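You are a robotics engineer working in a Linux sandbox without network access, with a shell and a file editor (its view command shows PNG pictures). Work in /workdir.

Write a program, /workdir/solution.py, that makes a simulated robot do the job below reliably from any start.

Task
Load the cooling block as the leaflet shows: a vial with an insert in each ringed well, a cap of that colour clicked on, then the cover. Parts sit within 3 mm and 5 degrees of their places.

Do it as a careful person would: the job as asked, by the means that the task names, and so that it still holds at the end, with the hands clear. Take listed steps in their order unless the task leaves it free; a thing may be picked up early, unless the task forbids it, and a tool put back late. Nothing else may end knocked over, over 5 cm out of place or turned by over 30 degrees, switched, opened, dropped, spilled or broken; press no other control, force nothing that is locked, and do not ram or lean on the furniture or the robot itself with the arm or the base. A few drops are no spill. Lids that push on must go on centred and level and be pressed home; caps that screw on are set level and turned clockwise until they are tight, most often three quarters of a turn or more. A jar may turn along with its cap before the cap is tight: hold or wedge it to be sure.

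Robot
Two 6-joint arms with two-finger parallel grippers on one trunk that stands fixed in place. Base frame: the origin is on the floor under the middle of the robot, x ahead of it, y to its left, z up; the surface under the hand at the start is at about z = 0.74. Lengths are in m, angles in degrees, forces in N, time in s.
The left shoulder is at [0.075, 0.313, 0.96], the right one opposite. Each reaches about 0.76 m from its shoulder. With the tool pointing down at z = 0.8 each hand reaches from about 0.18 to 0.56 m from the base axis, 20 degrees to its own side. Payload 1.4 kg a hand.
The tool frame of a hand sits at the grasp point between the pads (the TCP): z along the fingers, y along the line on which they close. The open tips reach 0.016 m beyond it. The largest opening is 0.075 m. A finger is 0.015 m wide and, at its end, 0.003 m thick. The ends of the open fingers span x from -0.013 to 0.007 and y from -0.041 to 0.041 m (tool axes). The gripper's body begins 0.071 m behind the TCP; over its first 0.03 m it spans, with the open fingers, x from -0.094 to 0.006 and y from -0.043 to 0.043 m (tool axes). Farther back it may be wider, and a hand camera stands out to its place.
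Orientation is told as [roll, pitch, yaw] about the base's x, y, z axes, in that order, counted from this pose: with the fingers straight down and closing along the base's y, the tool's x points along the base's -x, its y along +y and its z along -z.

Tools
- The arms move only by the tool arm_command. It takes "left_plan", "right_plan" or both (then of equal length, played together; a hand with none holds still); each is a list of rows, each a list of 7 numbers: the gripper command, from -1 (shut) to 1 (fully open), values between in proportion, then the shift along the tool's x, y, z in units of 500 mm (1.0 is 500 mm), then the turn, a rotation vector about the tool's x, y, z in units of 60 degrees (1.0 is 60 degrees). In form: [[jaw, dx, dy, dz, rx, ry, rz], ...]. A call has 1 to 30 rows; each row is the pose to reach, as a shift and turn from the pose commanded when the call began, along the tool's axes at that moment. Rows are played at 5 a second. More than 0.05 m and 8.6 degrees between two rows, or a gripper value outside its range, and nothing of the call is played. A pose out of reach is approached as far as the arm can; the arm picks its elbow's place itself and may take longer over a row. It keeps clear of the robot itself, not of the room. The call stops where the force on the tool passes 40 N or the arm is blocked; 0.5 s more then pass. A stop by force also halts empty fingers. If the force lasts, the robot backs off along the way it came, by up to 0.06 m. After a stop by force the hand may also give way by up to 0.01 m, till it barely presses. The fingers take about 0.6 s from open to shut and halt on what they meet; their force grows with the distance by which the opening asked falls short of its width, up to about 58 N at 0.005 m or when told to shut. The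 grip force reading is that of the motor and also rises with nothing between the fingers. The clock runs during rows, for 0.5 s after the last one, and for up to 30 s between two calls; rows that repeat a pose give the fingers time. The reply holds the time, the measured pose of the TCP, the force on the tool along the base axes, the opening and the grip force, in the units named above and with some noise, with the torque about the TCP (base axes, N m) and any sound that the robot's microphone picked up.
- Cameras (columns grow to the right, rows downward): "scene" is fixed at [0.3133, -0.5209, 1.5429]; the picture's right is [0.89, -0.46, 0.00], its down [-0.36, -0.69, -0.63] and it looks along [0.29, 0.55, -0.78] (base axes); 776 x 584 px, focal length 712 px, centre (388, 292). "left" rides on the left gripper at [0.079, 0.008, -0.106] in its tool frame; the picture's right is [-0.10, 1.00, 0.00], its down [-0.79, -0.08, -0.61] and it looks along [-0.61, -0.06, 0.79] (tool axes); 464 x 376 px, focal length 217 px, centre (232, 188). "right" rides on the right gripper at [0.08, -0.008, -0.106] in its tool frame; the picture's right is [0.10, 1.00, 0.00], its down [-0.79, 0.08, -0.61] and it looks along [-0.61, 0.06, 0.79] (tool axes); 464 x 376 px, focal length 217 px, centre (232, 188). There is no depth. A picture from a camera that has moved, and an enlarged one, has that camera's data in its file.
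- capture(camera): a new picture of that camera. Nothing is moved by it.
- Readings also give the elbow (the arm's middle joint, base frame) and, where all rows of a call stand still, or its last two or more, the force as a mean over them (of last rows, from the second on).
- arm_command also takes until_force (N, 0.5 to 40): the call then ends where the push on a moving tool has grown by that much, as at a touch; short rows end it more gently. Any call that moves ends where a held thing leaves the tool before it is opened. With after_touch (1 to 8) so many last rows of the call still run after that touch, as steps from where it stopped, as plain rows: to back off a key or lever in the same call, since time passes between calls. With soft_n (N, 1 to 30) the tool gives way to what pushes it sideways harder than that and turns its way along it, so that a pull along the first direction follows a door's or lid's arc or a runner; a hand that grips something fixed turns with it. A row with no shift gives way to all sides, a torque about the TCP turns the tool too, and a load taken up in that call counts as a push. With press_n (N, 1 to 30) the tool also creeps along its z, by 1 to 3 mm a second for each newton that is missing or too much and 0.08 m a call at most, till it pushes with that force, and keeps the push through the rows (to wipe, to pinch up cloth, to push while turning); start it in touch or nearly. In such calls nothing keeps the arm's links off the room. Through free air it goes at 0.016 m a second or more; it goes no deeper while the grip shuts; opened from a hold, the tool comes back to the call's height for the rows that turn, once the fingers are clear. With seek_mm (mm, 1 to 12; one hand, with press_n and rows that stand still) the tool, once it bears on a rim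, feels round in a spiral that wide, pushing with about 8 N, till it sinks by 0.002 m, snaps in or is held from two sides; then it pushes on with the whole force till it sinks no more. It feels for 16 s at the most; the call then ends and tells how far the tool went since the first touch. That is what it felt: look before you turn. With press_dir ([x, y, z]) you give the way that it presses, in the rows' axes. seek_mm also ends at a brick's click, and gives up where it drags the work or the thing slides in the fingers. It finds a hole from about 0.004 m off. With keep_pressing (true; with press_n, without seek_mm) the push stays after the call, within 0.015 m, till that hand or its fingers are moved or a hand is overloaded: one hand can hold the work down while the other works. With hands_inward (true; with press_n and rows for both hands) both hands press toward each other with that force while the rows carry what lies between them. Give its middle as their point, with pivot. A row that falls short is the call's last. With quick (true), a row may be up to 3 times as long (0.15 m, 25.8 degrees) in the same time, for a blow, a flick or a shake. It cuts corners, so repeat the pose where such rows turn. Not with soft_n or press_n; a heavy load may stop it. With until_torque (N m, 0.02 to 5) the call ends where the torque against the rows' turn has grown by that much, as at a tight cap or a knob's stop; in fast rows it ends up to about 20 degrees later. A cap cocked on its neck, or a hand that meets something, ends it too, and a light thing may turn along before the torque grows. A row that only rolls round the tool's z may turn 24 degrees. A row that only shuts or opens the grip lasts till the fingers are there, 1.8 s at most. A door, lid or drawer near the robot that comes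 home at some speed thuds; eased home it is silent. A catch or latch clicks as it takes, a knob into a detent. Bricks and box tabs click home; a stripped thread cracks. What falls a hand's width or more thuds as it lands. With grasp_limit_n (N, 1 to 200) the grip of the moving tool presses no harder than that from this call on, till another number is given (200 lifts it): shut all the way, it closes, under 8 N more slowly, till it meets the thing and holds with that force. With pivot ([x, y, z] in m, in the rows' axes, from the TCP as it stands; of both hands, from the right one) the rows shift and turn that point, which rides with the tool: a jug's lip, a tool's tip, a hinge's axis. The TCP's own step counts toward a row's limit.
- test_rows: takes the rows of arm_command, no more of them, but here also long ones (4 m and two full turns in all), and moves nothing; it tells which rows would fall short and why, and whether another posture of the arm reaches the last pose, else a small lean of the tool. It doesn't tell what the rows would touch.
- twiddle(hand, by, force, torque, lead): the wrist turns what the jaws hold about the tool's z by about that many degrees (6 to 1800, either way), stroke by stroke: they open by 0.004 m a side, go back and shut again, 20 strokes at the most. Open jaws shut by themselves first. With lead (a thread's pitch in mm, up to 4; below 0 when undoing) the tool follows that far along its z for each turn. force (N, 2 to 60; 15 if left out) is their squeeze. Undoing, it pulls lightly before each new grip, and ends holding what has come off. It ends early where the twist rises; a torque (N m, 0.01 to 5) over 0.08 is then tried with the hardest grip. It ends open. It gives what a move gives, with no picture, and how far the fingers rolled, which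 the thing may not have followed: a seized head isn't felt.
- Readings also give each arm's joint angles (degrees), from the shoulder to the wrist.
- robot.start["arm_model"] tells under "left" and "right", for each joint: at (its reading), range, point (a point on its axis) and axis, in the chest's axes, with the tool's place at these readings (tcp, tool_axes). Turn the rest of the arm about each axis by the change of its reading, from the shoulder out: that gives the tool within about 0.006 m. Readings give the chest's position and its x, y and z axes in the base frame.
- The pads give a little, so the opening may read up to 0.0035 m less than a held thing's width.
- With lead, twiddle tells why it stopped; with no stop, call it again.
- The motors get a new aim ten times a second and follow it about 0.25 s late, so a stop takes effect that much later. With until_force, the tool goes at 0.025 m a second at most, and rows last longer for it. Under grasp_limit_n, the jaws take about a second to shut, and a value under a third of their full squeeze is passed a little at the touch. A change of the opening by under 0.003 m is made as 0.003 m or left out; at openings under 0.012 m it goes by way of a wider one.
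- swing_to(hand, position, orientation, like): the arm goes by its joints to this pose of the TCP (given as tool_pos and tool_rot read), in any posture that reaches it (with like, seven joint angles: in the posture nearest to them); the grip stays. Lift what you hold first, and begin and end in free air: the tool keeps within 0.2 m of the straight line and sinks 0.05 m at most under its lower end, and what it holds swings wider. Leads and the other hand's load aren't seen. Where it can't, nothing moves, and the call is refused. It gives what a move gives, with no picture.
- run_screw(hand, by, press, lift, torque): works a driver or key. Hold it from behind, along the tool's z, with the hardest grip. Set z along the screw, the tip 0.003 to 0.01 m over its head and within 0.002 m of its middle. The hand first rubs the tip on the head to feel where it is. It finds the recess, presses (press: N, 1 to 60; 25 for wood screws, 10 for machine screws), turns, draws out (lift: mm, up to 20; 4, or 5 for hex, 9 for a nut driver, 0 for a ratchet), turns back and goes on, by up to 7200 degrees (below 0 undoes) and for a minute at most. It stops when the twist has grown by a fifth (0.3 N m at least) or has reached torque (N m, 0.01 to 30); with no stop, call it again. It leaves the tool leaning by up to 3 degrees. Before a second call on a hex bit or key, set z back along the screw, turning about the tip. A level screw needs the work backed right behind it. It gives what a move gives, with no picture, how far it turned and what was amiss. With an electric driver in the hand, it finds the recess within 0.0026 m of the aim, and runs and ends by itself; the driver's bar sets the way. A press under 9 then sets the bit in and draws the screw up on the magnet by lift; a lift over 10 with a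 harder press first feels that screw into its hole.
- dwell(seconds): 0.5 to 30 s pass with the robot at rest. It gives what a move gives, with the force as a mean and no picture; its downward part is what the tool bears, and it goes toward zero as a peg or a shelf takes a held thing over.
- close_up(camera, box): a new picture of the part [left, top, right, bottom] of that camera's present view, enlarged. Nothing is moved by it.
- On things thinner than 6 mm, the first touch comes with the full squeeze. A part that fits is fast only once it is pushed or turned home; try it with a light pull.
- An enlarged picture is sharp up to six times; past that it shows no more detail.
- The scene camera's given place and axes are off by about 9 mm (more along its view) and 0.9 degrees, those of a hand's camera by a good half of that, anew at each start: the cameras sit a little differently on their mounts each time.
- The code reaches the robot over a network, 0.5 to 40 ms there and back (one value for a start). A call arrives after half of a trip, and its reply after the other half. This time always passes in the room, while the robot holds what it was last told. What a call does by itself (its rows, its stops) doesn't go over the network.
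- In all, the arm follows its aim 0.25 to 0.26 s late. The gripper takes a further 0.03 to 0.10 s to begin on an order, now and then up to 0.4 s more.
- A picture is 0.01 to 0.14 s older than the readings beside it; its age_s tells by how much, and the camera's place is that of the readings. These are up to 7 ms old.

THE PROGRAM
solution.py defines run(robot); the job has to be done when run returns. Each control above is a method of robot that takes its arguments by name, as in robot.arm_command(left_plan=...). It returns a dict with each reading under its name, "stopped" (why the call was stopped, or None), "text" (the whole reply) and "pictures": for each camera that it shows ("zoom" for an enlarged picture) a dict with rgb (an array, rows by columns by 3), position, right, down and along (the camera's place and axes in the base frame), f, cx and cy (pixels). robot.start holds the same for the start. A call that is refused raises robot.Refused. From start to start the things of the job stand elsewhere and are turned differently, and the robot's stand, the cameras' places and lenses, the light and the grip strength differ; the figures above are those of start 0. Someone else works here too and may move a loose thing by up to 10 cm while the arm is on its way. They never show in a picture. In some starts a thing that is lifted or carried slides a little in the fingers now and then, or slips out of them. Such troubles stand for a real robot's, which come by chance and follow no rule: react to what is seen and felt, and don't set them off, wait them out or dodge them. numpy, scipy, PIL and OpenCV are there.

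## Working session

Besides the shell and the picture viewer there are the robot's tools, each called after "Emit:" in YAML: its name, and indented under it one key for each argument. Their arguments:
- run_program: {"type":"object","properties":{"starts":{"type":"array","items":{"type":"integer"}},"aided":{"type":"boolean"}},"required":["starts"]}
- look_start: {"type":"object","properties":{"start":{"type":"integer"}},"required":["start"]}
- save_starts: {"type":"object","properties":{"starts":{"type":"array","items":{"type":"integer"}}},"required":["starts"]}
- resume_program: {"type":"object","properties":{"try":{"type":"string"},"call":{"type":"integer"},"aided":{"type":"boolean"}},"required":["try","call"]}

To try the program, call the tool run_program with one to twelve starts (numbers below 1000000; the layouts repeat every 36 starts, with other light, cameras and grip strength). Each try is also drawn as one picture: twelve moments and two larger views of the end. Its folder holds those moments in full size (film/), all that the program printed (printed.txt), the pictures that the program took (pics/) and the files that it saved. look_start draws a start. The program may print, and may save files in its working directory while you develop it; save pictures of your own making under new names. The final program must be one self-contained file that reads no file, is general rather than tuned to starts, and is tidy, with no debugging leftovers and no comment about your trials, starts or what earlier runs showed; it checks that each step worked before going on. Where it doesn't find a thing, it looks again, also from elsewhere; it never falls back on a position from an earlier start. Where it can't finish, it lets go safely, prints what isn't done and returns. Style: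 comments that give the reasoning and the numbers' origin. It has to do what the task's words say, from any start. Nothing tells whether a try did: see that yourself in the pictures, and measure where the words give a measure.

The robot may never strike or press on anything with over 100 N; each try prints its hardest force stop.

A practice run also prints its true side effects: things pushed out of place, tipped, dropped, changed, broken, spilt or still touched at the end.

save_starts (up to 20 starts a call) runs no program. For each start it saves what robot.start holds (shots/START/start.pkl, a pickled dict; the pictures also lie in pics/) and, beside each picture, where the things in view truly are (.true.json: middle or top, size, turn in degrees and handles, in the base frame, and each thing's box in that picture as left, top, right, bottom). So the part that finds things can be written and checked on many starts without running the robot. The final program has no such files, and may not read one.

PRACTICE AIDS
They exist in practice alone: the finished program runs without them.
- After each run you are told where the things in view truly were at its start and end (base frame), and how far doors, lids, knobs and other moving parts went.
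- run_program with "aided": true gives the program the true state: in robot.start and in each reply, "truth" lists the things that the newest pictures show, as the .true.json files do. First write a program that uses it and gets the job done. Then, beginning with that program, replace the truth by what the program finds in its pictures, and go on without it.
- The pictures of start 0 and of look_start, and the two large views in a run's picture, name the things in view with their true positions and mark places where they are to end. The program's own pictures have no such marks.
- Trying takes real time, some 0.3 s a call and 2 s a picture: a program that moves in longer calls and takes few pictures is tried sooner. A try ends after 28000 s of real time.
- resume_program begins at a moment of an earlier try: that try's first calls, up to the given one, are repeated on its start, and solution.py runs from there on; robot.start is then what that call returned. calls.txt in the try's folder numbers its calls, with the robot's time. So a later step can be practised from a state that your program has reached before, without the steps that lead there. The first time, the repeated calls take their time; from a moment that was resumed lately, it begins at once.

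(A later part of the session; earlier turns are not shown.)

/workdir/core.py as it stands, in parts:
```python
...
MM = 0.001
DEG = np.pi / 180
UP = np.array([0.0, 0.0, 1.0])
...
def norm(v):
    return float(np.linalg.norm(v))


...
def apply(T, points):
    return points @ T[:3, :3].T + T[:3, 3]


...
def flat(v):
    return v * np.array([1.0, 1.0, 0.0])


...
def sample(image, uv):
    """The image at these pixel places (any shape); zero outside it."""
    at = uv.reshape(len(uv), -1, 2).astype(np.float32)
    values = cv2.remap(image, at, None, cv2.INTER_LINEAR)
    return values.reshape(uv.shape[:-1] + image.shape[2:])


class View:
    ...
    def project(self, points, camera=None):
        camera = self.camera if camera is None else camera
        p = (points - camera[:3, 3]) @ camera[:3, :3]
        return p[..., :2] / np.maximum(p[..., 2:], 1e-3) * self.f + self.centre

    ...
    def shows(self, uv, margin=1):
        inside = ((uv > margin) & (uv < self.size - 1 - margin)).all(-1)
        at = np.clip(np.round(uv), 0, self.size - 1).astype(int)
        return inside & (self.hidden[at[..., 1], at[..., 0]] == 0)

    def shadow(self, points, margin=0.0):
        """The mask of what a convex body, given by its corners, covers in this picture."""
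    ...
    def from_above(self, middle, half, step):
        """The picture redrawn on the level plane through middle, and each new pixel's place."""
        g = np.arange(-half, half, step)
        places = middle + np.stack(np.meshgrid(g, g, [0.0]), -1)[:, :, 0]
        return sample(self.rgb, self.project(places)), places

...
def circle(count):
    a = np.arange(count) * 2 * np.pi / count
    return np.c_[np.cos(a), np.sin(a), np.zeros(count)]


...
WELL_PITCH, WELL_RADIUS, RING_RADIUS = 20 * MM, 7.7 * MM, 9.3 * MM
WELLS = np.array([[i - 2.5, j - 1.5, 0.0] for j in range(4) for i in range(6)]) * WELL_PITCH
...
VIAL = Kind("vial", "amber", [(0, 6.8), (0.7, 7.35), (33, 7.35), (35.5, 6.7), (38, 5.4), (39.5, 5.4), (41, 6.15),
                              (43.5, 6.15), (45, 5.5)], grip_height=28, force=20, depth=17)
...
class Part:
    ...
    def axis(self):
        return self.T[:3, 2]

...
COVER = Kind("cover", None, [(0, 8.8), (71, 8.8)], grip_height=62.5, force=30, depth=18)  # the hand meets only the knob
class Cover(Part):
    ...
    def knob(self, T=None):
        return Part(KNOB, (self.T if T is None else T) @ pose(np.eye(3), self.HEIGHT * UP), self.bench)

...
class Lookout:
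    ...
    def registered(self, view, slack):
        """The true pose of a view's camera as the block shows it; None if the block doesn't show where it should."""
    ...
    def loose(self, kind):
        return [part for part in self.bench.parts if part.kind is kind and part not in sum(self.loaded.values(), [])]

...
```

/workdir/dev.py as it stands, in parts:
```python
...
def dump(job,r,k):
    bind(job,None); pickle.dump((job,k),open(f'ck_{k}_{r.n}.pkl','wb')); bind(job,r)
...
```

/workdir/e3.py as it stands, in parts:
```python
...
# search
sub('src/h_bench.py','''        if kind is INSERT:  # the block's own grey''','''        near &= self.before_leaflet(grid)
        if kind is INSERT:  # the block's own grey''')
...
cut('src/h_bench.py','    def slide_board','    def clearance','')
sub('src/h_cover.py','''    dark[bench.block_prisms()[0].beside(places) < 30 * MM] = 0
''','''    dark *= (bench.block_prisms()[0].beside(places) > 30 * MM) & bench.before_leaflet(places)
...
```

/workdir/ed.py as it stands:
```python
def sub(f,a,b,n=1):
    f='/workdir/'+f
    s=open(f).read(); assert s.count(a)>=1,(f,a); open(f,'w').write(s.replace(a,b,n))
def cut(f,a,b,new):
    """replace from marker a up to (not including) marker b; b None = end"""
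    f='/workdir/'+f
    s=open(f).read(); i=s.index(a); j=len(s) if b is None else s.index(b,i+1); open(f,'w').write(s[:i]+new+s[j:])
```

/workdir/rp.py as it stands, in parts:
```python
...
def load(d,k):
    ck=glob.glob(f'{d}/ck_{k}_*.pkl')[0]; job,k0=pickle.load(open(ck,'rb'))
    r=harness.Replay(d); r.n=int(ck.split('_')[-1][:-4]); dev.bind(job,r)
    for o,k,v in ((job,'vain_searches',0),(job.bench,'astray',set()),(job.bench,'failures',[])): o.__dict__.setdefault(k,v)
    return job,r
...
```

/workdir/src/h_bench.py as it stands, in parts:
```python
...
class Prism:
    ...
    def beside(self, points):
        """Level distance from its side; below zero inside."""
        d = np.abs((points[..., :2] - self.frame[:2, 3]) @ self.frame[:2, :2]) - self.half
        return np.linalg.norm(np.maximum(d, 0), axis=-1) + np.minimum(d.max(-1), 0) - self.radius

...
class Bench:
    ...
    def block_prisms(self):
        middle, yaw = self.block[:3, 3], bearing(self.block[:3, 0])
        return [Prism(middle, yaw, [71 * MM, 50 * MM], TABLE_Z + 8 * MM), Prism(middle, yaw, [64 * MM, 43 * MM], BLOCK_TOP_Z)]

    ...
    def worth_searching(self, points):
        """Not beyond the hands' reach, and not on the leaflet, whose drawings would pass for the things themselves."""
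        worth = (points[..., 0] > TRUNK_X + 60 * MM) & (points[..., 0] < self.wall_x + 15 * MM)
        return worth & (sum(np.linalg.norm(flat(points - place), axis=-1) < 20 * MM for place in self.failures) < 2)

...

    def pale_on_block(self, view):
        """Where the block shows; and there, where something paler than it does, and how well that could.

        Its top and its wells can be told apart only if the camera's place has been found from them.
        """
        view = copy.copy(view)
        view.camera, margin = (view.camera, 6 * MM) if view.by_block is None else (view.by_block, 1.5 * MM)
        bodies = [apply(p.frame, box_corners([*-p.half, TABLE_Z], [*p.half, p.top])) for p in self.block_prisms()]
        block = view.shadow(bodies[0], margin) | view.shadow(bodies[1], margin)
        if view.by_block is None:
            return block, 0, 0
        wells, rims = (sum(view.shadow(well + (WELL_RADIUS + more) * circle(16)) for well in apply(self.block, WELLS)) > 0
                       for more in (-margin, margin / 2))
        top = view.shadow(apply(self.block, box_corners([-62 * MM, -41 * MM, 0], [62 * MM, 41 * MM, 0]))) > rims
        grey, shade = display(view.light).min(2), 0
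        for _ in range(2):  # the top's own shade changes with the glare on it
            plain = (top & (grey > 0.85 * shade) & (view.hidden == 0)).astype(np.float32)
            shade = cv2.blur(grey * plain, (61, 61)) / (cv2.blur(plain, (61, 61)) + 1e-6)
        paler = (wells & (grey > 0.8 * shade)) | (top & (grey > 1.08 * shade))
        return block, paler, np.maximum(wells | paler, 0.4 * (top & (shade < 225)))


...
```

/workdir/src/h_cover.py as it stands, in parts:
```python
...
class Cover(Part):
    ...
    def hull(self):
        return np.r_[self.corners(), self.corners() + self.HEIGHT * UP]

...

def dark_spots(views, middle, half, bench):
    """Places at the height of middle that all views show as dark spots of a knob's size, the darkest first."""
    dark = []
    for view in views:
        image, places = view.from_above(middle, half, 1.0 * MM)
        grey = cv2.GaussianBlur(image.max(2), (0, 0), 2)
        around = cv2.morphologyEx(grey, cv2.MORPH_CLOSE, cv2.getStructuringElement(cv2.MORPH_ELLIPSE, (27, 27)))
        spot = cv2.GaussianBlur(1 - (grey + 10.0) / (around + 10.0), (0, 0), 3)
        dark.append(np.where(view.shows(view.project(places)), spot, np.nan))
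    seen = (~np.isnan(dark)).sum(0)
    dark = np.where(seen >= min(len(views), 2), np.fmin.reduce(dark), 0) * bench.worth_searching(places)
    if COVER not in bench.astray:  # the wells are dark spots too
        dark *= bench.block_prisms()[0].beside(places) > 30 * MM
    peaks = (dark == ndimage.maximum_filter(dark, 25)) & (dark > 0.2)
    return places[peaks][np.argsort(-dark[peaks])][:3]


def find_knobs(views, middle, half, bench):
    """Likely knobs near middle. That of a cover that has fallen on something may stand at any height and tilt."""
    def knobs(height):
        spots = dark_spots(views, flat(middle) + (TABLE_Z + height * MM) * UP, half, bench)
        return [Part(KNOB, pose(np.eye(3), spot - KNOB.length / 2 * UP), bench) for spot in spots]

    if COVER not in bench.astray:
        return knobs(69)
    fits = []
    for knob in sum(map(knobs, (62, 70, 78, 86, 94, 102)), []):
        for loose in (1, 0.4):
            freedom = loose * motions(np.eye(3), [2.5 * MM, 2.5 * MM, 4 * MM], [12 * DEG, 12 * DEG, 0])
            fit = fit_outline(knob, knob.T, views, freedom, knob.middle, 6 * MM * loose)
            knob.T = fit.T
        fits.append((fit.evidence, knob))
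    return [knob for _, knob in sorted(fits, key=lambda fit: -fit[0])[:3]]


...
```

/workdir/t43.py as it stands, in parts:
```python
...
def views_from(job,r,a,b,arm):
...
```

```bash
cd /workdir && cat > t47.py <<'E'
import sys,glob,pickle,collections,numpy as np
for d in sorted(glob.glob('runs/032_start*')):
    start,log,_=pickle.load(open(d+'/calls.pkl','rb'))
    for i,(n,kw,rep) in enumerate(log):
        if isinstance(rep,tuple) or n!='arm_command': continue
        if 'snap' in str(rep.get('heard')) or rep.get('stopped'):
            j=i
            while len(log[j][1].get('left_plan',[0]*9))<=6 and log[j][0]=='arm_command': j-=1
            while log[j][0]!='arm_command' : j-=1
            a=log[j][2]
            print(d[9:],i+1,i-j,'dpos',((np.array(rep['left_tool_pos'])-a['left_tool_pos'])*1000).round(1),'rot',np.round(a['left_tool_rot']),(np.array(rep['left_tool_rot'])-a['left_tool_rot']).round(1),'w',rep['left_width'],rep['left_finger_force'],rep['left_contact_force'],'BLOCK' if rep.get('stopped') else '',rep.get('heard'))
E
python t47.py
```

```text
start223 279 5 dpos [-3.5  3.7 -6.4] rot [  0. -32. -32.] [ 0.   1.4 -0.1] w 0.0144 30.9 [0.5, -0.7, 15.1]  snap
start223 319 6 dpos [ 1.3 -1.5 -1.6] rot [  1. -33. -38.] [-0.3 -0.2  0.4] w 0.0144 31.5 [1.4, -2.7, 1.3] BLOCK snap
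start223 361 5 dpos [-3.2  2.6 -5.4] rot [  2. -29. -32.] [0. 1. 0.] w 0.0144 32.0 [-0.6, -1.1, 14.4]  snap
start230 309 5 dpos [-4.3  2.2 -7.4] rot [ -3. -28. -32.] [ 0.3  1.6 -0.4] w 0.0144 27.3 [0.6, 0.1, 14.4]  snap
start230 353 5 dpos [-3.1  4.3 -7.7] rot [ -2. -28. -38.] [ 0.5  1.7 -0.3] w 0.0147 27.4 [-0.5, 1.0, 13.9]  snap
start230 385 6 dpos [-4.   2.7 -5.9] rot [ -2. -28. -32.] [ 0.1  1.3 -0.2] w 0.0147 30.6 [0.0, -0.1, 18.2]  snap
start231 266 5 dpos [-3.2  1.8 -6.2] rot [ -2. -28. -29.] [-0.4  0.7 -0.1] w 0.0144 28.8 [0.3, -1.7, 13.3]  snap
start231 295 5 dpos [-2.2  1.5 -6. ] rot [ -3. -25. -34.] [-0.1  0.5 -0.1] w 0.0144 29.5 [-0.6, 0.3, 14.0]  snap
start231 345 5 dpos [-5.1  1.6 -5.2] rot [ -4. -25. -27.] [ 0.3  1.1 -0.2] w 0.0144 27.9 [-1.0, 2.8, 15.1]  snap
start232 293 5 dpos [ 1.1 -1.3 -2.3] rot [  2. -34. -30.] [-0.2 -0.1  0.3] w 0.0146 28.2 [1.1, -0.3, -0.2] BLOCK snap
start232 327 5 dpos [-3.3  2.1 -6.7] rot [ -1. -32. -34.] [-0.2  0.8 -0.2] w 0.0146 27.6 [0.1, -0.4, 14.6]  snap
start232 358 5 dpos [-2.7  1.9 -6.6] rot [ -1. -24. -28.] [-0.2  1.1 -0.1] w 0.0146 27.9 [0.9, -1.0, 13.6]  snap
start233 254 6 dpos [-4.4 -0.5 -7.8] rot [  4. -34. -28.] [-0.5  0.9  0. ] w 0.0147 26.5 [0.1, -2.2, 16.2]  snap
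start233 285 6 dpos [-4.5  1.6 -8. ] rot [  1. -34. -33.] [-0.4  1.1  0. ] w 0.0147 25.7 [1.5, -1.9, 17.1]  snap
start233 318 5 dpos [-4.6  0.6 -6.2] rot [  1. -34. -25.] [-0.2  1.   0.1] w 0.0144 26.8 [-0.3, 0.7, 12.2]  snap
start234 265 5 dpos [ 0.7 -1.6 -1.5] rot [ -2. -33. -29.] [-0.3 -0.2  0.1] w 0.0146 27.2 [0.6, -0.7, 0.4] BLOCK snap
start234 312 5 dpos [ 4.  -1.8  0.6] rot [  6. -36. -39.] [ 0.2 -1.1  0.1] w 0.0096 0.1 [0.6, -0.4, 1.1] BLOCK snap
start234 344 5 dpos [-2.   1.2 -5.5] rot [ -4. -22. -28.] [ 0.1  0.6 -0.1] w 0.0146 25.8 [0.2, 0.0, 13.8]  snap
start236 317 5 dpos [ 0.6 -0.4 -1.9] rot [ -5. -28. -25.] [-0.2  0.1  0. ] w 0.0148 21.5 [4.3, -2.8, 1.2] BLOCK snap
start236 350 5 dpos [ 1.4 -2.3 -2.4] rot [ -3. -29. -31.] [-0.4 -0.7  0.1] w 0.0148 20.8 [1.0, -2.0, 0.1] BLOCK snap
start236 387 5 dpos [-2.3  2.8 -4.6] rot [ -5. -24. -24.] [0.4 0.8 0.1] w 0.0148 22.1 [0.7, -0.1, 15.6]  snap
start237 258 5 dpos [-3.8  2.4 -3.7] rot [  1. -25. -24.] [0.1 1.1 0. ] w 0.0144 21.1 [0.3, -0.6, 14.7]  snap
start237 290 5 dpos [-3.7  3.  -4.8] rot [  2. -26. -31.] [ 0.2  1.1 -0.1] w 0.0144 20.1 [0.1, -0.2, 14.5]  snap
start237 321 5 dpos [-3.6  1.2 -3.3] rot [  2. -26. -23.] [-0.1  0.9  0.1] w 0.0144 20.1 [-0.2, -0.8, 15.0]  snap
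start238 276 5 dpos [-2.9  2.1 -5.2] rot [ -4. -27. -26.] [ 0.2  0.8 -0.1] w 0.0145 22.4 [0.8, -0.6, 15.7]  snap
start238 327 5 dpos [-3.2  3.  -6.1] rot [ -2. -27. -33.] [ 0.2  1.  -0.1] w 0.0148 22.3 [-0.9, 0.9, 13.5]  snap
start238 359 6 dpos [-3.9  3.4 -7.4] rot [ -3. -27. -24.] [ 0.3  1.2 -0.4] w 0.0145 22.4 [1.7, -0.2, 16.9]  snap
start239 266 5 dpos [-2.   1.9 -4. ] rot [ -0. -23. -30.] [ 0.1  0.7 -0.1] w 0.0144 25.2 [0.8, -1.5, 16.0]  snap
start239 297 5 dpos [-2.1  2.2 -4.4] rot [ -2. -18. -36.] [ 0.3  1.  -0.1] w 0.0144 25.8 [-2.3, 2.1, 14.5]  snap
start239 325 5 dpos [-3.3  2.4 -3.9] rot [ -0. -26. -29.] [ 0.1  0.9 -0.2] w 0.0144 27.3 [0.5, 0.9, 15.0]  snap
start240 294 5 dpos [-4.4 -0.3 -5.6] rot [  5. -29. -24.] [-0.3  0.7  0.1] w 0.0144 28.3 [-0.2, -0.5, 13.3]  snap
start240 332 5 dpos [-3.9  1.8 -5.4] rot [  2. -28. -30.] [-0.2  1.  -0.1] w 0.0144 30.0 [-0.2, 0.1, 14.5]  snap
start240 362 5 dpos [-3.1  1.6 -4.9] rot [  1. -29. -22.] [ 0.2  0.9 -0.1] w 0.0144 30.2 [-0.1, 0.3, 14.2]  snap
start241 249 5 dpos [-3.8  1.2 -5.5] rot [  4. -28. -33.] [ 0.   0.8 -0.1] w 0.0146 30.3 [0.9, -0.3, 14.1]  snap
start241 278 5 dpos [-2.8  2.1 -4.7] rot [  1. -24. -38.] [ 0.1  1.1 -0.2] w 0.0143 33.0 [0.4, 0.3, 13.9]  snap
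start241 322 5 dpos [-4.4  1.2 -4.3] rot [ -0. -24. -30.] [ 0.1  1.3 -0.3] w 0.0143 31.0 [-2.2, 2.2, 14.9]  snap
```

```bash
cd /workdir && cat t39.py | head -20; python t39.py 3 runs/033_start249:815:820 runs/033_start249:738:751 && echo ok
```

```text
"""show the zoom pictures taken in a range of calls: python t39.py RUN from to cols"""
import sys,numpy as np,cv2,harness
def pics(d,a,b):
    r=harness.Replay(d); out=[]
    for n in range(a,b):
        try: rep=r.reply(n)
        except Exception as e: continue
        if isinstance(rep,dict) and 'zoom' in rep.get('pictures',{}): out.append(rep['pictures']['zoom']['rgb'])
    return out
if __name__=='__main__':
    ims=[]
    for spec in sys.argv[2:]:
        d,a,b=spec.split(':'); ims+=pics(d,int(a),int(b))
    c=int(sys.argv[1]); ims+=[0*ims[0]]*(-len(ims)%c)
    cv2.imwrite('v/m.png',np.vstack([np.hstack(ims[i:i+c]) for i in range(0,len(ims),c)])[...,::-1]); print(len(ims))
6
ok
```

View /workdir/v/m.png

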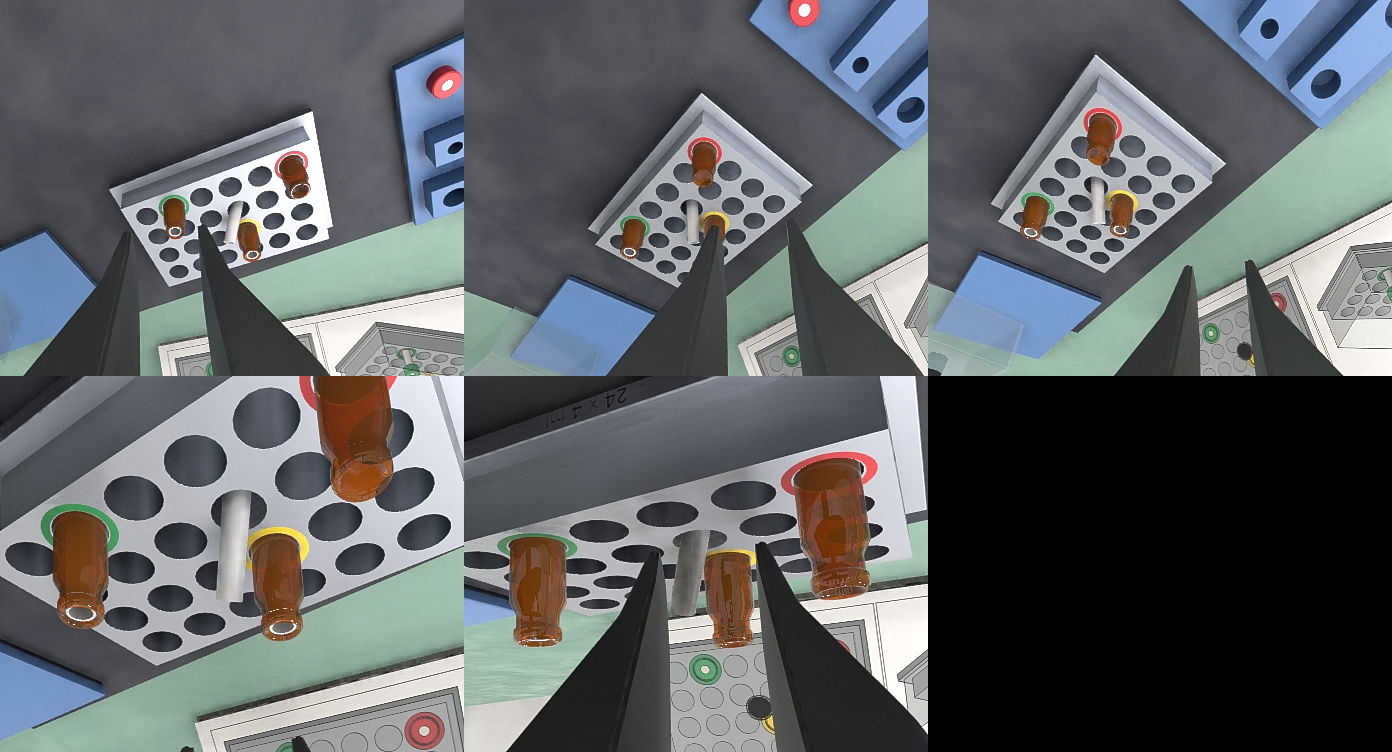

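```bash
cd /workdir && cat runs/033_start244/printed.txt; awk '/#### step 9/{f=1} f' runs/033_start244/log.txt | sed 's/  */ /g' | cut -c1-180 | head -70
```

```text
fakes 3 {0: ('drop', 0.33), 4: ('drop', 0.39), 7: ('drop', 0.82), 9: ('drop', 0.41)}
the vial in the yellow well: FAKE: the held thing left the tool
the insert in the green well: FAKE: the held thing left the tool
the green cap: FAKE: the held thing left the tool
the cover: FAKE: the held thing left the tool
the cover: it isn't where it was
the cover: the jaws didn't close on it
the cover: it isn't where it was
missing []
done 790 717
[569] #### step 9 the cover 454
[569] FAKE ('drop', 0.41)
[569] == pick cover az -68.8 lean 28.0 0.0276 [ 1. 0. 13.] gap 70.1 cost 1.6
[575] look cover False 0.888 [500] [-3.36 -2.82 0.62 -2.83 12.31 1.94]
[577] look cover False 0.865 [502] [ 0.42 0.18 0.02 -2.64 -0.13 2.04]
[581] at grasp [ 0.55 -1.37 -0.62 0.29 0.32 -3.89]
[582] grip 17.2
[588] way in: az 69.1 lean 33.8
[593] TROUBLE the cover FAKE: the held thing left the tool
[602] placed [0.19 0.11] [106 106] [ 0.35 2.16 -0.46 5.62 -4.14 0. ]
[611] cover [ 0.52 -0.11 0.74] None
[620] cover [ 0.54 -0.15 0.74] (array([493.78, -8.69, 785.63]), 65.30974837286502, 35.3)
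[620] == pick cover az 51.2 lean 19.5 0.0276 [ 1. 0. 13.] gap 35.1 cost 2.1
[625] look cover False 0.398 [575] [ 12.63 5.1 -2.58 21.24 -54.34 44.54]
[625] TROUBLE the cover it isn't where it was
[637] placed [0.13 0.13] [106 106] [ 0.82 -1.65 0.13 -3.42 0.92 -0. ]
[648] cover [0.5 0.01 0.74] (array([479.78, 57.39, 780.12]), 88.44062832854934, 8.74)
[648] == pick cover az 30.1 lean 28.0 0.0276 [ 1. 0. 13.] gap 42.3 cost 0.318
[651] look cover False 0.57 [586] [ 14.56 -5. -0.08 7.74 -22.54 53.03]
[653] look cover False 0.561 [570] [-1.61 -0.36 2.52 27.03 -3.84 -9.61]
[657] at grasp [-0.34 -1.41 0.61 0.17 2.88 -1.42]
[658] grip 13.2
[658] TROUBLE the cover the jaws didn't close on it
[670] placed [0.18 0.14] [106 106] [-0.28 0.98 0.83 0.11 1.96 0. ]
[683] cover [0.5 0.05 0.74] None
[692] cover [ 0.54 -0.15 0.74] None
[701] cover [ 0.47 -0.08 0.74] (array([520.03, 17.78, 780.22]), 74.88230478030148, 23.9)
[701] == pick cover az 60.8 lean 27.2 0.0276 [ 1. 0. 13.] gap 32.7 cost 3.0
[704] look cover False 0.533 [512] [ 8.97 2.66 -0.03 33.79 -66.81 -31.89]
[704] TROUBLE the cover it isn't where it was
[716] placed [0.09 0.13] [106 106] [ 0.63 2.59 -0.43 4.12 0.88 -0. ]
[727] cover [0.51 0.03 0.74] None
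[736] cover [ 0.54 -0.15 0.74] None
[745] cover [ 0.47 -0.08 0.74] None
[754] cover [ 0.47 -0.23 0.74] (array([ 465.68, -121.86, 745.79]), 30.891996181900556, 4.26)
[754] == pick cover az 3.8 lean 36.0 0.0276 [ 1. 0. 13.] gap 109.4 cost 1.1
[757] look cover False 0.823 [543] [-1.98 -0.92 -0.04 -1.95 4.83 5.01]
[759] look cover False 0.801 [549] [ 0.23 0.14 -0.17 0.96 -1.06 -1.03]
[761] at grasp [ 0.58 0.06 0.45 0.57 -5.43 -1.79]
[762] grip 17.2
[768] way in: az 63.5 lean 31.9
[772] held [0.76 0.77] [523 564] [-0.24 0.01 0.14 0.05 0.92 0.79]
[772] error [-3.42 -4.77 40.89] turn [-0.91 0.88 -0.2 ] [-3.5 -2.5 -2.2]
[775] held [0.68 0.74] [525 544] [-0.03 0.03 0.01 -0.38 -0.02 -0.89]
[775] error [1.82 2.15 5.68] turn [ 0.04 -0.11 0.11] [ 0.4 -0.2 -0.6]
[778] held [0.65 0.8 ] [533 526] [ 0.37 -0.21 -0.19 0.75 5.68 -3.78]
[778] error [-0.87 -0.94 -1.91] turn [-0.52 0.3 0.21] [ 2.6 3. -2.2]
[782] held [0.71 0.77] [526 517] [-0.16 0.12 0.16 -2.29 -3.33 0.66]
[782] error [-0.54 -0.26 -5.79] turn [ 0.27 -0.25 0.2 ] [-1.6 0. -1.1]
[782] in after 3
[784] down [ -0.46 2.58 -17.67] [ 2.4 1.9 -0.1]
[788] placed [0.89 0.73] [106 106] [ 0.18 0.15 -0.13 0.58 -1.21 0. ]
[790] inspect red 0.938
[790] inspect yellow 1.0
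[790] inspect green 0.917
```

```bash
cd /workdir && python t39.py 3 runs/033_start244:602:620 runs/033_start244:745:754 && cat t44.py
```

```text
9
"""re-run a cover survey offline: RUN CK first last x y"""
from t43 import *
d,ck,a,b,x,y=sys.argv[1:7]; job,r=rp.load(d,int(ck))
vs=views_from(job,r,int(a),int(b),job.right)[-3:]; job.views_of=lambda *a:vs; job.bench.astray.add(COVER)
for p in job.loose(COVER): job.bench.parts.remove(p)
fk,cf=core.find_knobs,Cover.fit; K=[]; C=[]
def fk2(*a):
    o=fk(*a); K.extend(o); print([(k.middle,k.axis) for k in o]); return o
def cf2(s,*a):
    o=cf(s,*a); print(o.T[:3,3],o.T[:3,2],o.share,o.visible); C.append((o.share,Cover(o.T,s.bench))); return o
core.find_knobs,Cover.fit=fk2,cf2
t=time.time(); job.survey_for_cover(np.array([float(x),float(y),TABLE_Z])); print(time.time()-t,job.loose(COVER))
cv2.imwrite('v/m.png',show(vs,[max(C,key=lambda c:c[0])[1]])[...,::-1])
```

View /workdir/v/m.png

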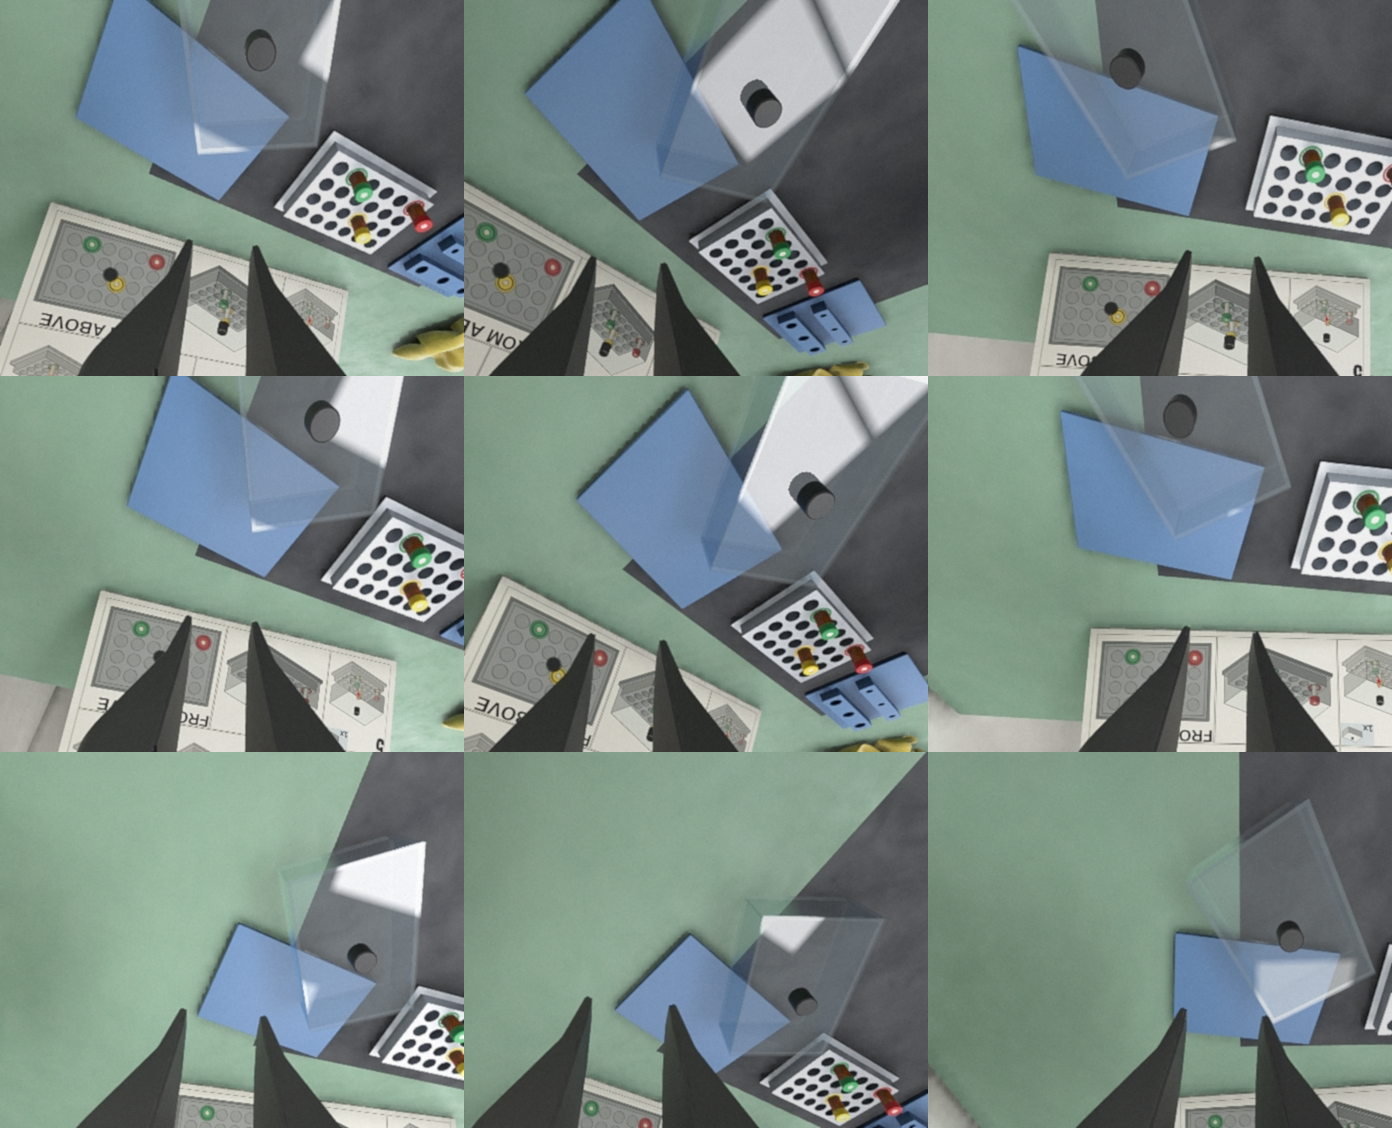

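```bash
cd /workdir && cat t43.py | head -30; ls runs/033_start244/*.pkl; for r in "602 611 0.52 -0.11" "611 620 0.54 -0.15" "637 648 0.5 0.01"; do python t44.py runs/033_start244 9 $r 2>&1 | cut -c1-400 | tail -12; done
```

```text
"""re-run a survey offline from logged pictures: RUN CK first_call last_call KIND x y"""
import sys,time,numpy as np,core,rp,cv2,viz
from core import *
np.set_printoptions(precision=3,suppress=True,linewidth=200)
def views_from(job,r,a,b,arm):
    vs=[]
    for n in range(a,b):
        name,kw,rep=r.log[n]
        if isinstance(rep,tuple): continue
        if name!='close_up':
            for x in (job.left,job.right):
                try: x.note(rep)
                except Trouble: pass
        elif kw['camera']==arm.side:
            r.n=n; arm.bias=np.eye(4); vs.append(job.look(arm,np.array([.5,0,.75]),.17))
    return vs
def show(vs,parts,masks=None):
    ims=[viz.draw(v,[(p.outline(p.T,v)[0],(255,0,255)) for p in parts],1) for v in vs]
    if masks: ims=[np.vstack([im,(np.dstack([m[...,0],m[...,0],np.maximum(m[...,0],.4*(1-m[...,1]))])*255).astype(np.uint8)]) for im,m in zip(ims,masks)]
    return np.hstack(ims)
if __name__=='__main__':
    d,ck,a,b,kind,x,y=sys.argv[1:8]; job,r=rp.load(d,int(ck)); kind={k.name:k for k in STOCK}[kind]
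    vs=views_from(job,r,int(a),int(b),job.left)[-3:]; job.views_of=lambda *a:vs; job.bench.astray.add(kind)
    job.bench.parts.remove(min(job.loose(kind),key=lambda p:p.middle[1]))
    S=[]; init,judge=Search.__init__,Search.judge
    def i2(s,*a): init(s,*a); S.append((s.kind,[m.copy() for m in s.masks]))
    def j2(s,p):
        o=judge(s,p); print('  ',s.kind.name,p.middle,p.axis,'->',o[0].middle,o[0].axis,round(o[1]),round(o[2],2),s.score(np.array([o[0].T]))); return o
    Search.__init__,Search.judge=i2,j2
    t=time.time(); job.survey(np.array([float(x),float(y),TABLE_Z])); print(time.time()-t,[(p.middle,p.axis) for p in job.loose(kind)])
runs/033_start244/calls.pkl
runs/033_start244/ck_0_56.pkl
runs/033_start244/ck_1_139.pkl
runs/033_start244/ck_2_208.pkl
runs/033_start244/ck_3_234.pkl
runs/033_start244/ck_4_261.pkl
runs/033_start244/ck_5_326.pkl
runs/033_start244/ck_6_353.pkl
runs/033_start244/ck_7_381.pkl
runs/033_start244/ck_8_520.pkl
runs/033_start244/ck_9_569.pkl
runs/033_start244/fits.pkl
[(array([0.535, 0.016, 0.815]), array([0.093, 0.344, 0.935])), (array([0.486, 0.041, 0.831]), array([0.082, 0.168, 0.982])), (array([0.537, 0.03 , 0.805]), array([ 0.037, -0.57 ,  0.821]))]
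[ 0.529 -0.001  0.758] [0.096 0.274 0.957] 0.45054945054945056 [637]
[0.54  0.006 0.754] [-0.04   0.167  0.985] 0.5510204081632653 [637]
[ 0.534 -0.004  0.754] [0.019 0.336 0.942] 0.4459234608985025 [601]
[0.484 0.033 0.77 ] [0.037 0.17  0.985] 0.5263157894736842 [513]
[0.483 0.03  0.771] [0.037 0.14  0.989] 0.523102310231023 [606]
[0.476 0.028 0.775] [0.136 0.227 0.964] 0.509719222462203 [463]
[0.537 0.07  0.755] [ 0.106 -0.523  0.846] 0.45161290322580644 [620]
[0.532 0.059 0.754] [ 0.08  -0.525  0.847] 0.5478806907378336 [637]
[0.538 0.066 0.757] [ 0.047 -0.601  0.798] 0.4746376811594203 [552]
16.852635145187378 []
[(array([0.508, 0.001, 0.794]), array([-0.176,  0.159,  0.972])), (array([ 0.506, -0.013,  0.809]), array([ 0.015, -0.471,  0.882])), (array([0.535, 0.009, 0.818]), array([0.176, 0.304, 0.936]))]
[ 0.51  -0.015  0.734] [-0.14   0.219  0.966] 0.4835589941972921 [517]
[ 0.523 -0.008  0.732] [-0.205  0.196  0.959] 0.5353218210361067 [637]
[0.491 0.    0.739] [0.076 0.081 0.994] 0.5335365853658537 [328]
[0.523 0.032 0.749] [-0.258 -0.482  0.837] 0.5304740406320542 [443]
[0.502 0.017 0.753] [ 0.038 -0.476  0.879] 0.49133858267716535 [635]
[0.517 0.019 0.758] [-0.164 -0.514  0.842] 0.6021798365122616 [367]
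10.902189493179321 [<core.Cover object at 0x7f05a1cb6b50>]
[(array([0.491, 0.039, 0.852]), array([-0.015,  0.624,  0.781])), (array([0.484, 0.051, 0.838]), array([0.193, 0.106, 0.975])), (array([0.504, 0.037, 0.833]), array([0.713, 0.101, 0.693]))]
[0.497 0.007 0.8  ] [-0.035  0.549  0.835] 0.4519685039370079 [635]
[ 0.486 -0.004  0.807] [0.083 0.648 0.757] 0.5532994923857868 [591]
[0.502 0.005 0.804] [-0.171  0.582  0.795] 0.4967741935483871 [620]
[0.474 0.045 0.778] [0.146 0.068 0.987] 0.5072 [625]
[0.474 0.046 0.772] [0.104 0.101 0.989] 0.48665620094191525 [637]
[0.482 0.057 0.779] [0.183 0.05  0.982] 0.6169154228855721 [603]
12.212015390396118 [<core.Cover object at 0x7fd4341c2b50>]
```

```bash
cd /workdir && cat > t48.py <<'E'
"""collect cover surveys: -> v/covers.pkl list of (run, n, middle, views, astray, logged result)"""
from t43 import *
import glob,re,pickle,dev
out=[]
for d in sorted(glob.glob('runs/033_*'))+sorted(glob.glob('runs/032_*')):
    L=[l for l in open(d+'/log.txt') if re.match(r'\[\d+\] cover ',l)]
    for l in L:
        n=int(l[1:l.index(']')]); nums=[float(x) for x in re.findall(r'-?\d+\.?\d*',l[l.index(']')+1:])]
        cks=sorted(int(f.split('_')[-2]) for f in glob.glob(d+'/ck_*'))
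        late=n>100
        job,r=rp.load(d,cks[-1] if late else 0)
        vs=views_from(job,r,n-9,n,job.right)[-3:]
        for p in job.loose(COVER): job.bench.parts.remove(p)
        if late:
            job.bench.astray.add(COVER)
            for v in vs:
                c=job.registered(v,5*MM); v.camera=v.camera if c is None else c
        out.append((d,n,np.array(nums[:3]),vs,job.bench,nums[3:]))
        print(d[5:],n,len(vs),np.round(nums,2).tolist())
pickle.dump(out,open('v/covers.pkl','wb'))
E
python t48.py; grep -A1 "^\[[0-9]*\] cover" runs/033_start24[237]/log.txt runs/033_start250/log.txt | grep -c pick
```

```text
033_start242 53 3 [0.55, -0.21, 0.74, 532.31, -250.82, 747.29, 48.78, 0.36]
033_start242 506 3 [0.55, -0.08, 0.74, 542.32, -99.85, 758.67, 84.11, 8.66]
033_start243 53 3 [0.48, -0.21, 0.74, 492.86, -256.75, 745.03, 161.39, 5.37]
033_start243 496 3 [0.49, -0.05, 0.74, 456.4, -45.6, 760.16, 76.92, 14.7]
033_start244 52 3 [0.54, -0.15, 0.74, 570.65, -196.47, 747.11, 132.56, 6.07]
033_start244 611 3 [0.52, -0.11, 0.74]
033_start244 620 3 [0.54, -0.15, 0.74, 493.78, -8.69, 785.63, 65.31, 35.3]
033_start244 648 3 [0.5, 0.01, 0.74, 479.78, 57.39, 780.12, 88.44, 8.74]
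033_start244 683 3 [0.5, 0.05, 0.74]
033_start244 692 3 [0.54, -0.15, 0.74]
033_start244 701 3 [0.47, -0.08, 0.74, 520.03, 17.78, 780.22, 74.88, 23.9]
033_start244 727 3 [0.51, 0.03, 0.74]
033_start244 736 3 [0.54, -0.15, 0.74]
033_start244 745 3 [0.47, -0.08, 0.74]
033_start244 754 3 [0.47, -0.23, 0.74, 465.68, -121.86, 745.79, 30.89, 4.26]
033_start247 56 3 [0.49, -0.21, 0.74, 470.7, -274.39, 745.53, 3.79, 4.69]
033_start247 583 3 [0.48, -0.13, 0.74]
033_start247 592 3 [0.49, -0.21, 0.74, 466.71, -140.76, 757.59, 39.39, 6.94]
033_start249 52 3 [0.53, -0.21, 0.74, 494.9, -284.19, 745.23, 81.69, 4.4]
033_start250 53 3 [0.48, -0.26, 0.74, 492.23, -251.89, 747.55, 104.15, 0.29]
033_start250 590 3 [0.48, -0.2, 0.74]
033_start250 599 3 [0.48, -0.26, 0.74, 475.64, -209.2, 746.79, 98.89, 0.11]
032_start223 60 3 [0.54, -0.26, 0.74, 481.62, -239.46, 746.82, -7.32, 0.33]
032_start230 52 3 [0.49, -0.26, 0.74, 458.26, -317.04, 747.11, 33.27, 5.61]
032_start231 52 3 [0.49, -0.25, 0.74, 490.83, -353.2, 745.89, 97.8, 4.14]
032_start232 59 3 [0.54, -0.26, 0.74, 516.73, -258.19, 747.33, 146.98, 0.38]
032_start233 52 3 [0.47, -0.16, 0.74, 466.89, -212.23, 745.84, 104.13, 4.83]
032_start234 59 3 [0.54, -0.26, 0.74, 515.77, -246.55, 746.84, 9.19, 0.47]
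032_start236 60 3 [0.56, -0.25, 0.74, 506.55, -243.81, 747.87, 77.46, 0.34]
032_start237 53 3 [0.5, -0.16, 0.74, 522.54, -205.35, 747.37, 141.54, 0.29]
032_start238 53 3 [0.5, -0.21, 0.74, 466.84, -240.23, 746.62, 77.56, 4.84]
032_start239 59 3 [0.5, -0.21, 0.74, 450.43, -266.1, 746.48, 66.25, 4.66]
032_start240 53 3 [0.54, -0.17, 0.74, 564.54, -143.28, 745.16, 9.45, 5.17]
032_start241 52 3 [0.49, -0.22, 0.74, 506.59, -261.49, 746.02, 167.68, 4.78]
4
```

```bash
cd /workdir && cat > t49.py <<'E'
from t43 import *
import pickle,dev
D=pickle.load(open('v/covers.pkl','rb'))
def truth(i):
    d,n=D[i][:2]
    same=[x for x in D if x[0]==d and (x[1]>100)==(n>100)]
    return same[-1][5]
if __name__=='__main__':
  for i,(d,n,middle,vs,bench,res) in enumerate(D):
    t=truth(i); knob=t[:3]*MM+62*MM*UP; r=np.tan(t[4]*DEG)*62*MM+8*MM
    dark=[]
    for view in vs:
        image, places = view.from_above(flat(knob)+(knob[2]+4*MM)*UP, 0.05, 1.0 * MM)
        grey = cv2.GaussianBlur(image.max(2), (0, 0), 2)
        around = cv2.morphologyEx(grey, cv2.MORPH_CLOSE, cv2.getStructuringElement(cv2.MORPH_ELLIPSE, (27, 27)))
        spot = cv2.GaussianBlur(1 - (grey + 10.0) / (around + 10.0), (0, 0), 3)
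        dark.append(np.where(view.shows(view.project(places)), spot, np.nan))
    dark=np.array(dark); near=np.linalg.norm(flat(places-knob),axis=-1)<r
    m=np.nan_to_num(np.nanmean(dark,0))*near; k=np.unravel_index(m.argmax(),m.shape)
    print(d[5:],n,'off',(flat(knob-middle)*1000)[:2].round(),dark[:,k[0],k[1]].round(2))
E
python t49.py 2>/dev/null
```

```text
(no output)
```

```bash
cd /workdir && python t49.py 2>&1 | tail -5; ls -la v/covers.pkl
```

```text
Traceback (most recent call last):
  File "/workdir/t49.py", line 10, in <module>
    t=truth(i); knob=t[:3]*MM+62*MM*UP; r=np.tan(t[4]*DEG)*62*MM+8*MM
                     ~~~~~^~~
TypeError: can't multiply sequence by non-int of type 'float'
-rw-r--r-- 1 agent agent 284823552 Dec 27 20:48 v/covers.pkl
```

```bash
cd /workdir && sed -i 's/return same\[-1\]\[5\]/return np.array(same[-1][5])/' t49.py && python t49.py 2>&1 | grep -v "Warn\|nanmean"
```

```text
033_start242 53 off [-18. -41.] [0.49 0.49 0.5 ]
033_start242 506 off [ -8. -20.] [0.38 0.38 0.42]
033_start243 53 off [ 13. -47.] [0.53 0.49 0.53]
033_start243 496 off [-34.   4.] [0.52 0.54 0.55]
033_start244 52 off [ 31. -46.] [0.58 0.54 0.6 ]
033_start244 611 off [-54. -12.] [0.2  0.67 0.25]
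033_start244 620 off [-74.  28.] [0.27 0.54 0.17]
033_start244 648 off [ -34. -132.] [nan nan  0.]
033_start244 683 off [ -34. -172.] [nan nan nan]
033_start244 692 off [-74.  28.] [0.27 0.53 0.18]
033_start244 701 off [ -4. -42.] [0.27 0.04 0.45]
033_start244 727 off [ -44. -152.] [ nan  nan 0.27]
033_start244 736 off [-74.  28.] [0.27 0.54 0.18]
033_start244 745 off [ -4. -42.] [0.27 0.05 0.44]
033_start244 754 off [ -4. 108.] [0.51 0.56 0.26]
033_start247 56 off [-19. -64.] [0.53 0.51 0.51]
033_start247 583 off [-13. -11.] [0.5  0.22 0.52]
033_start247 592 off [-23.  69.] [0.36 0.33 0.43]
033_start249 52 off [-35. -74.] [0.5  0.49 0.51]
033_start250 53 off [12.  8.] [0.54 0.55 0.43]
033_start250 590 off [-4. -9.] [0.54 0.31 0.49]
033_start250 599 off [-4. 51.] [0.6  0.44 0.38]
032_start223 60 off [-58.  21.] [0.4  0.34 0.51]
032_start230 52 off [-32. -57.] [0.52 0.5  0.5 ]
032_start231 52 off [   1. -103.] [0.56 0.46 0.58]
032_start232 59 off [-23.   2.] [0.53 0.37 0.48]
032_start233 52 off [ -3. -52.] [0.56 0.56 0.58]
032_start234 59 off [-24.  13.] [0.62 0.54 0.51]
032_start236 60 off [-53.   6.] [0.48 0.51 0.47]
032_start237 53 off [ 23. -45.] [0.51 0.54 0.53]
032_start238 53 off [-33. -30.] [0.5  0.43 0.48]
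032_start239 59 off [-50. -56.] [0.53 0.48 0.51]
032_start240 53 off [25. 27.] [0.63 0.66 0.6 ]
032_start241 52 off [ 17. -41.] [0.54 0.45 0.49]
```

```bash
cd /workdir && cp src/h_cover.py v/h_cover_old.py && python - <<'E'
from ed import *
f='src/h_cover.py'
cut(f,'def dark_spots(','def find_knobs(','''def dark_spots(views, middle, half, bench):
    """Places at the height of middle that the views show as dark spots of a knob's size, the darkest first."""
    dark = []
    for view in views:
        image, places = view.from_above(middle, half, 1.0 * MM)
        grey = cv2.GaussianBlur(image.max(2), (0, 0), 1)
        around = cv2.morphologyEx(grey, cv2.MORPH_CLOSE, cv2.getStructuringElement(cv2.MORPH_ELLIPSE, (27, 27)))
        uv = view.project(places)
        telling = view.shows(uv) * (1.0 - sample(bench.dark_things(view), uv))
        spot, weight = (cv2.GaussianBlur(v, (0, 0), 3.5) for v in (telling * (1 - (grey + 10.0) / (around + 10.0)), telling))
        dark.append(np.where(view.shows(uv), spot / (weight + 0.05), np.nan))
    # Against the dark mat, one of the views may hardly show it.
    seen = (~np.isnan(dark)).sum(0)
    dark = (np.nansum(dark, 0) + np.fmin.reduce(dark)) / (seen + 1)
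    dark = np.where(seen >= min(len(views), 2), dark, 0) * bench.worth_searching(places)
    if COVER not in bench.astray:
        dark *= bench.block_prisms()[0].beside(places) > 30 * MM
    peaks = (dark == ndimage.maximum_filter(dark, 25)) & (dark > 0.15)
    return places[peaks][np.argsort(-dark[peaks])][:3]


''')
sub('src/h_bench.py','''    def pale_on_block(self, view):''','''    def dark_things(self, view):
        """Where a picture shows the wells and the vials."""
        bodies = [well + WELL_RADIUS * circle(16) for well in apply(self.block, WELLS)]
        bodies += [apply(part.T, part.hull()) for part in self.parts if part.kind is VIAL]
        return np.max([view.shadow(body, 2 * MM) for body in bodies], axis=0)

    def pale_on_block(self, view):''')
E
./build.sh; cat > t50.py <<'E'
from t49 import *
for i,(d,n,middle,vs,bench,res) in enumerate(D):
    t=truth(i); knob=t[:3]*MM+62*MM*UP; r=np.tan(t[4]*DEG)*62*MM+8*MM; t0=time.time()
    ks=find_knobs(vs,middle,.17,bench)
    print(d[9:],n,round(time.time()-t0,1),[('TRUE' if norm(flat(k.middle-knob))<r else (k.middle*1000).round().astype(int).tolist(),round(np.arccos(k.axis[2])/DEG)) for k in ks])
E
python t50.py
```

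```text
start242 53 0.1 [('TRUE', 0), ([576, -194, 809], 0), ([576, -115, 809], 0)]
start242 506 2.0 [('TRUE', 9), ('TRUE', 9), ('TRUE', 9)]
start243 53 0.1 [('TRUE', 0), ([494, -119, 809], 0), ([517, -133, 809], 0)]
start243 496 1.8 [('TRUE', 15), ([505, 79, 804], 46), ([509, 92, 794], 28)]
start244 52 0.1 [('TRUE', 0), ([573, -47, 809], 0), ([499, -61, 809], 0)]
start244 611 2.0 [('TRUE', 4), ('TRUE', 4), ('TRUE', 4)]
start244 620 1.9 [('TRUE', 3), ('TRUE', 3), ('TRUE', 8)]
start244 648 1.7 [([561, 144, 797], 30), ([524, 151, 797], 15), ([574, 125, 825], 37)]
start244 683 1.6 [([513, 151, 803], 23), ([632, 128, 827], 18), ([493, 138, 820], 30)]
start244 692 1.9 [('TRUE', 3), ('TRUE', 3), ('TRUE', 3)]
start244 701 1.8 [('TRUE', 3), ('TRUE', 3), ([551, -4, 806], 36)]
start244 727 1.9 [([506, 140, 806], 41), ([549, 52, 832], 40), ([554, 59, 825], 45)]
start244 736 2.2 [('TRUE', 3), ('TRUE', 3), ('TRUE', 3)]
start244 745 1.8 [('TRUE', 3), ('TRUE', 3), ([527, -7, 836], 25)]
start244 754 1.9 [('TRUE', 11), ('TRUE', 9), ('TRUE', 12)]
start247 56 0.1 [('TRUE', 0), ([525, -206, 809], 0), ([523, -158, 809], 0)]
start247 583 1.9 [('TRUE', 7), ('TRUE', 7), ('TRUE', 7)]
start247 592 1.9 [('TRUE', 7), ('TRUE', 7), ('TRUE', 7)]
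start249 52 0.1 [('TRUE', 0), ([556, -116, 809], 0), ([558, -197, 809], 0)]
start250 53 0.1 [('TRUE', 0), ([512, -171, 809], 0), ([492, -166, 809], 0)]
start250 590 1.9 [('TRUE', 1), ([434, -49, 831], 13), ([487, -48, 848], 44)]
start250 599 1.9 [('TRUE', 1), ('TRUE', 1), ('TRUE', 1)]
start223 60 0.1 [('TRUE', 0), ([563, -247, 809], 0), ([561, -268, 809], 0)]
start230 52 0.1 [('TRUE', 0), ([524, -248, 809], 0), ([445, -169, 809], 0)]
start231 52 0.1 [('TRUE', 0), ([521, -153, 809], 0), ([525, -245, 809], 0)]
start232 59 0.1 [('TRUE', 0), ([558, -161, 809], 0), ([482, -171, 809], 0)]
start233 52 0.1 [('TRUE', 0), ([500, -151, 809], 0), ([496, -64, 809], 0)]
start234 59 0.1 [('TRUE', 0), ([561, -160, 809], 0), ([492, -160, 809], 0)]
start236 60 0.1 [('TRUE', 0), ([584, -155, 809], 0), ([507, -166, 809], 0)]
start237 53 0.1 [('TRUE', 0), ([533, -153, 809], 0), ([429, -191, 809], 0)]
start238 53 0.1 [('TRUE', 0), ([526, -144, 809], 0), ([517, -117, 809], 0)]
start239 59 0.1 [('TRUE', 0), ([533, -113, 809], 0), ([457, -123, 809], 0)]
start240 53 0.1 [('TRUE', 0), ([562, -95, 809], 0), ([564, -68, 809], 0)]
start241 52 0.1 [('TRUE', 0), ([522, -206, 809], 0), ([521, -162, 809], 0)]
```

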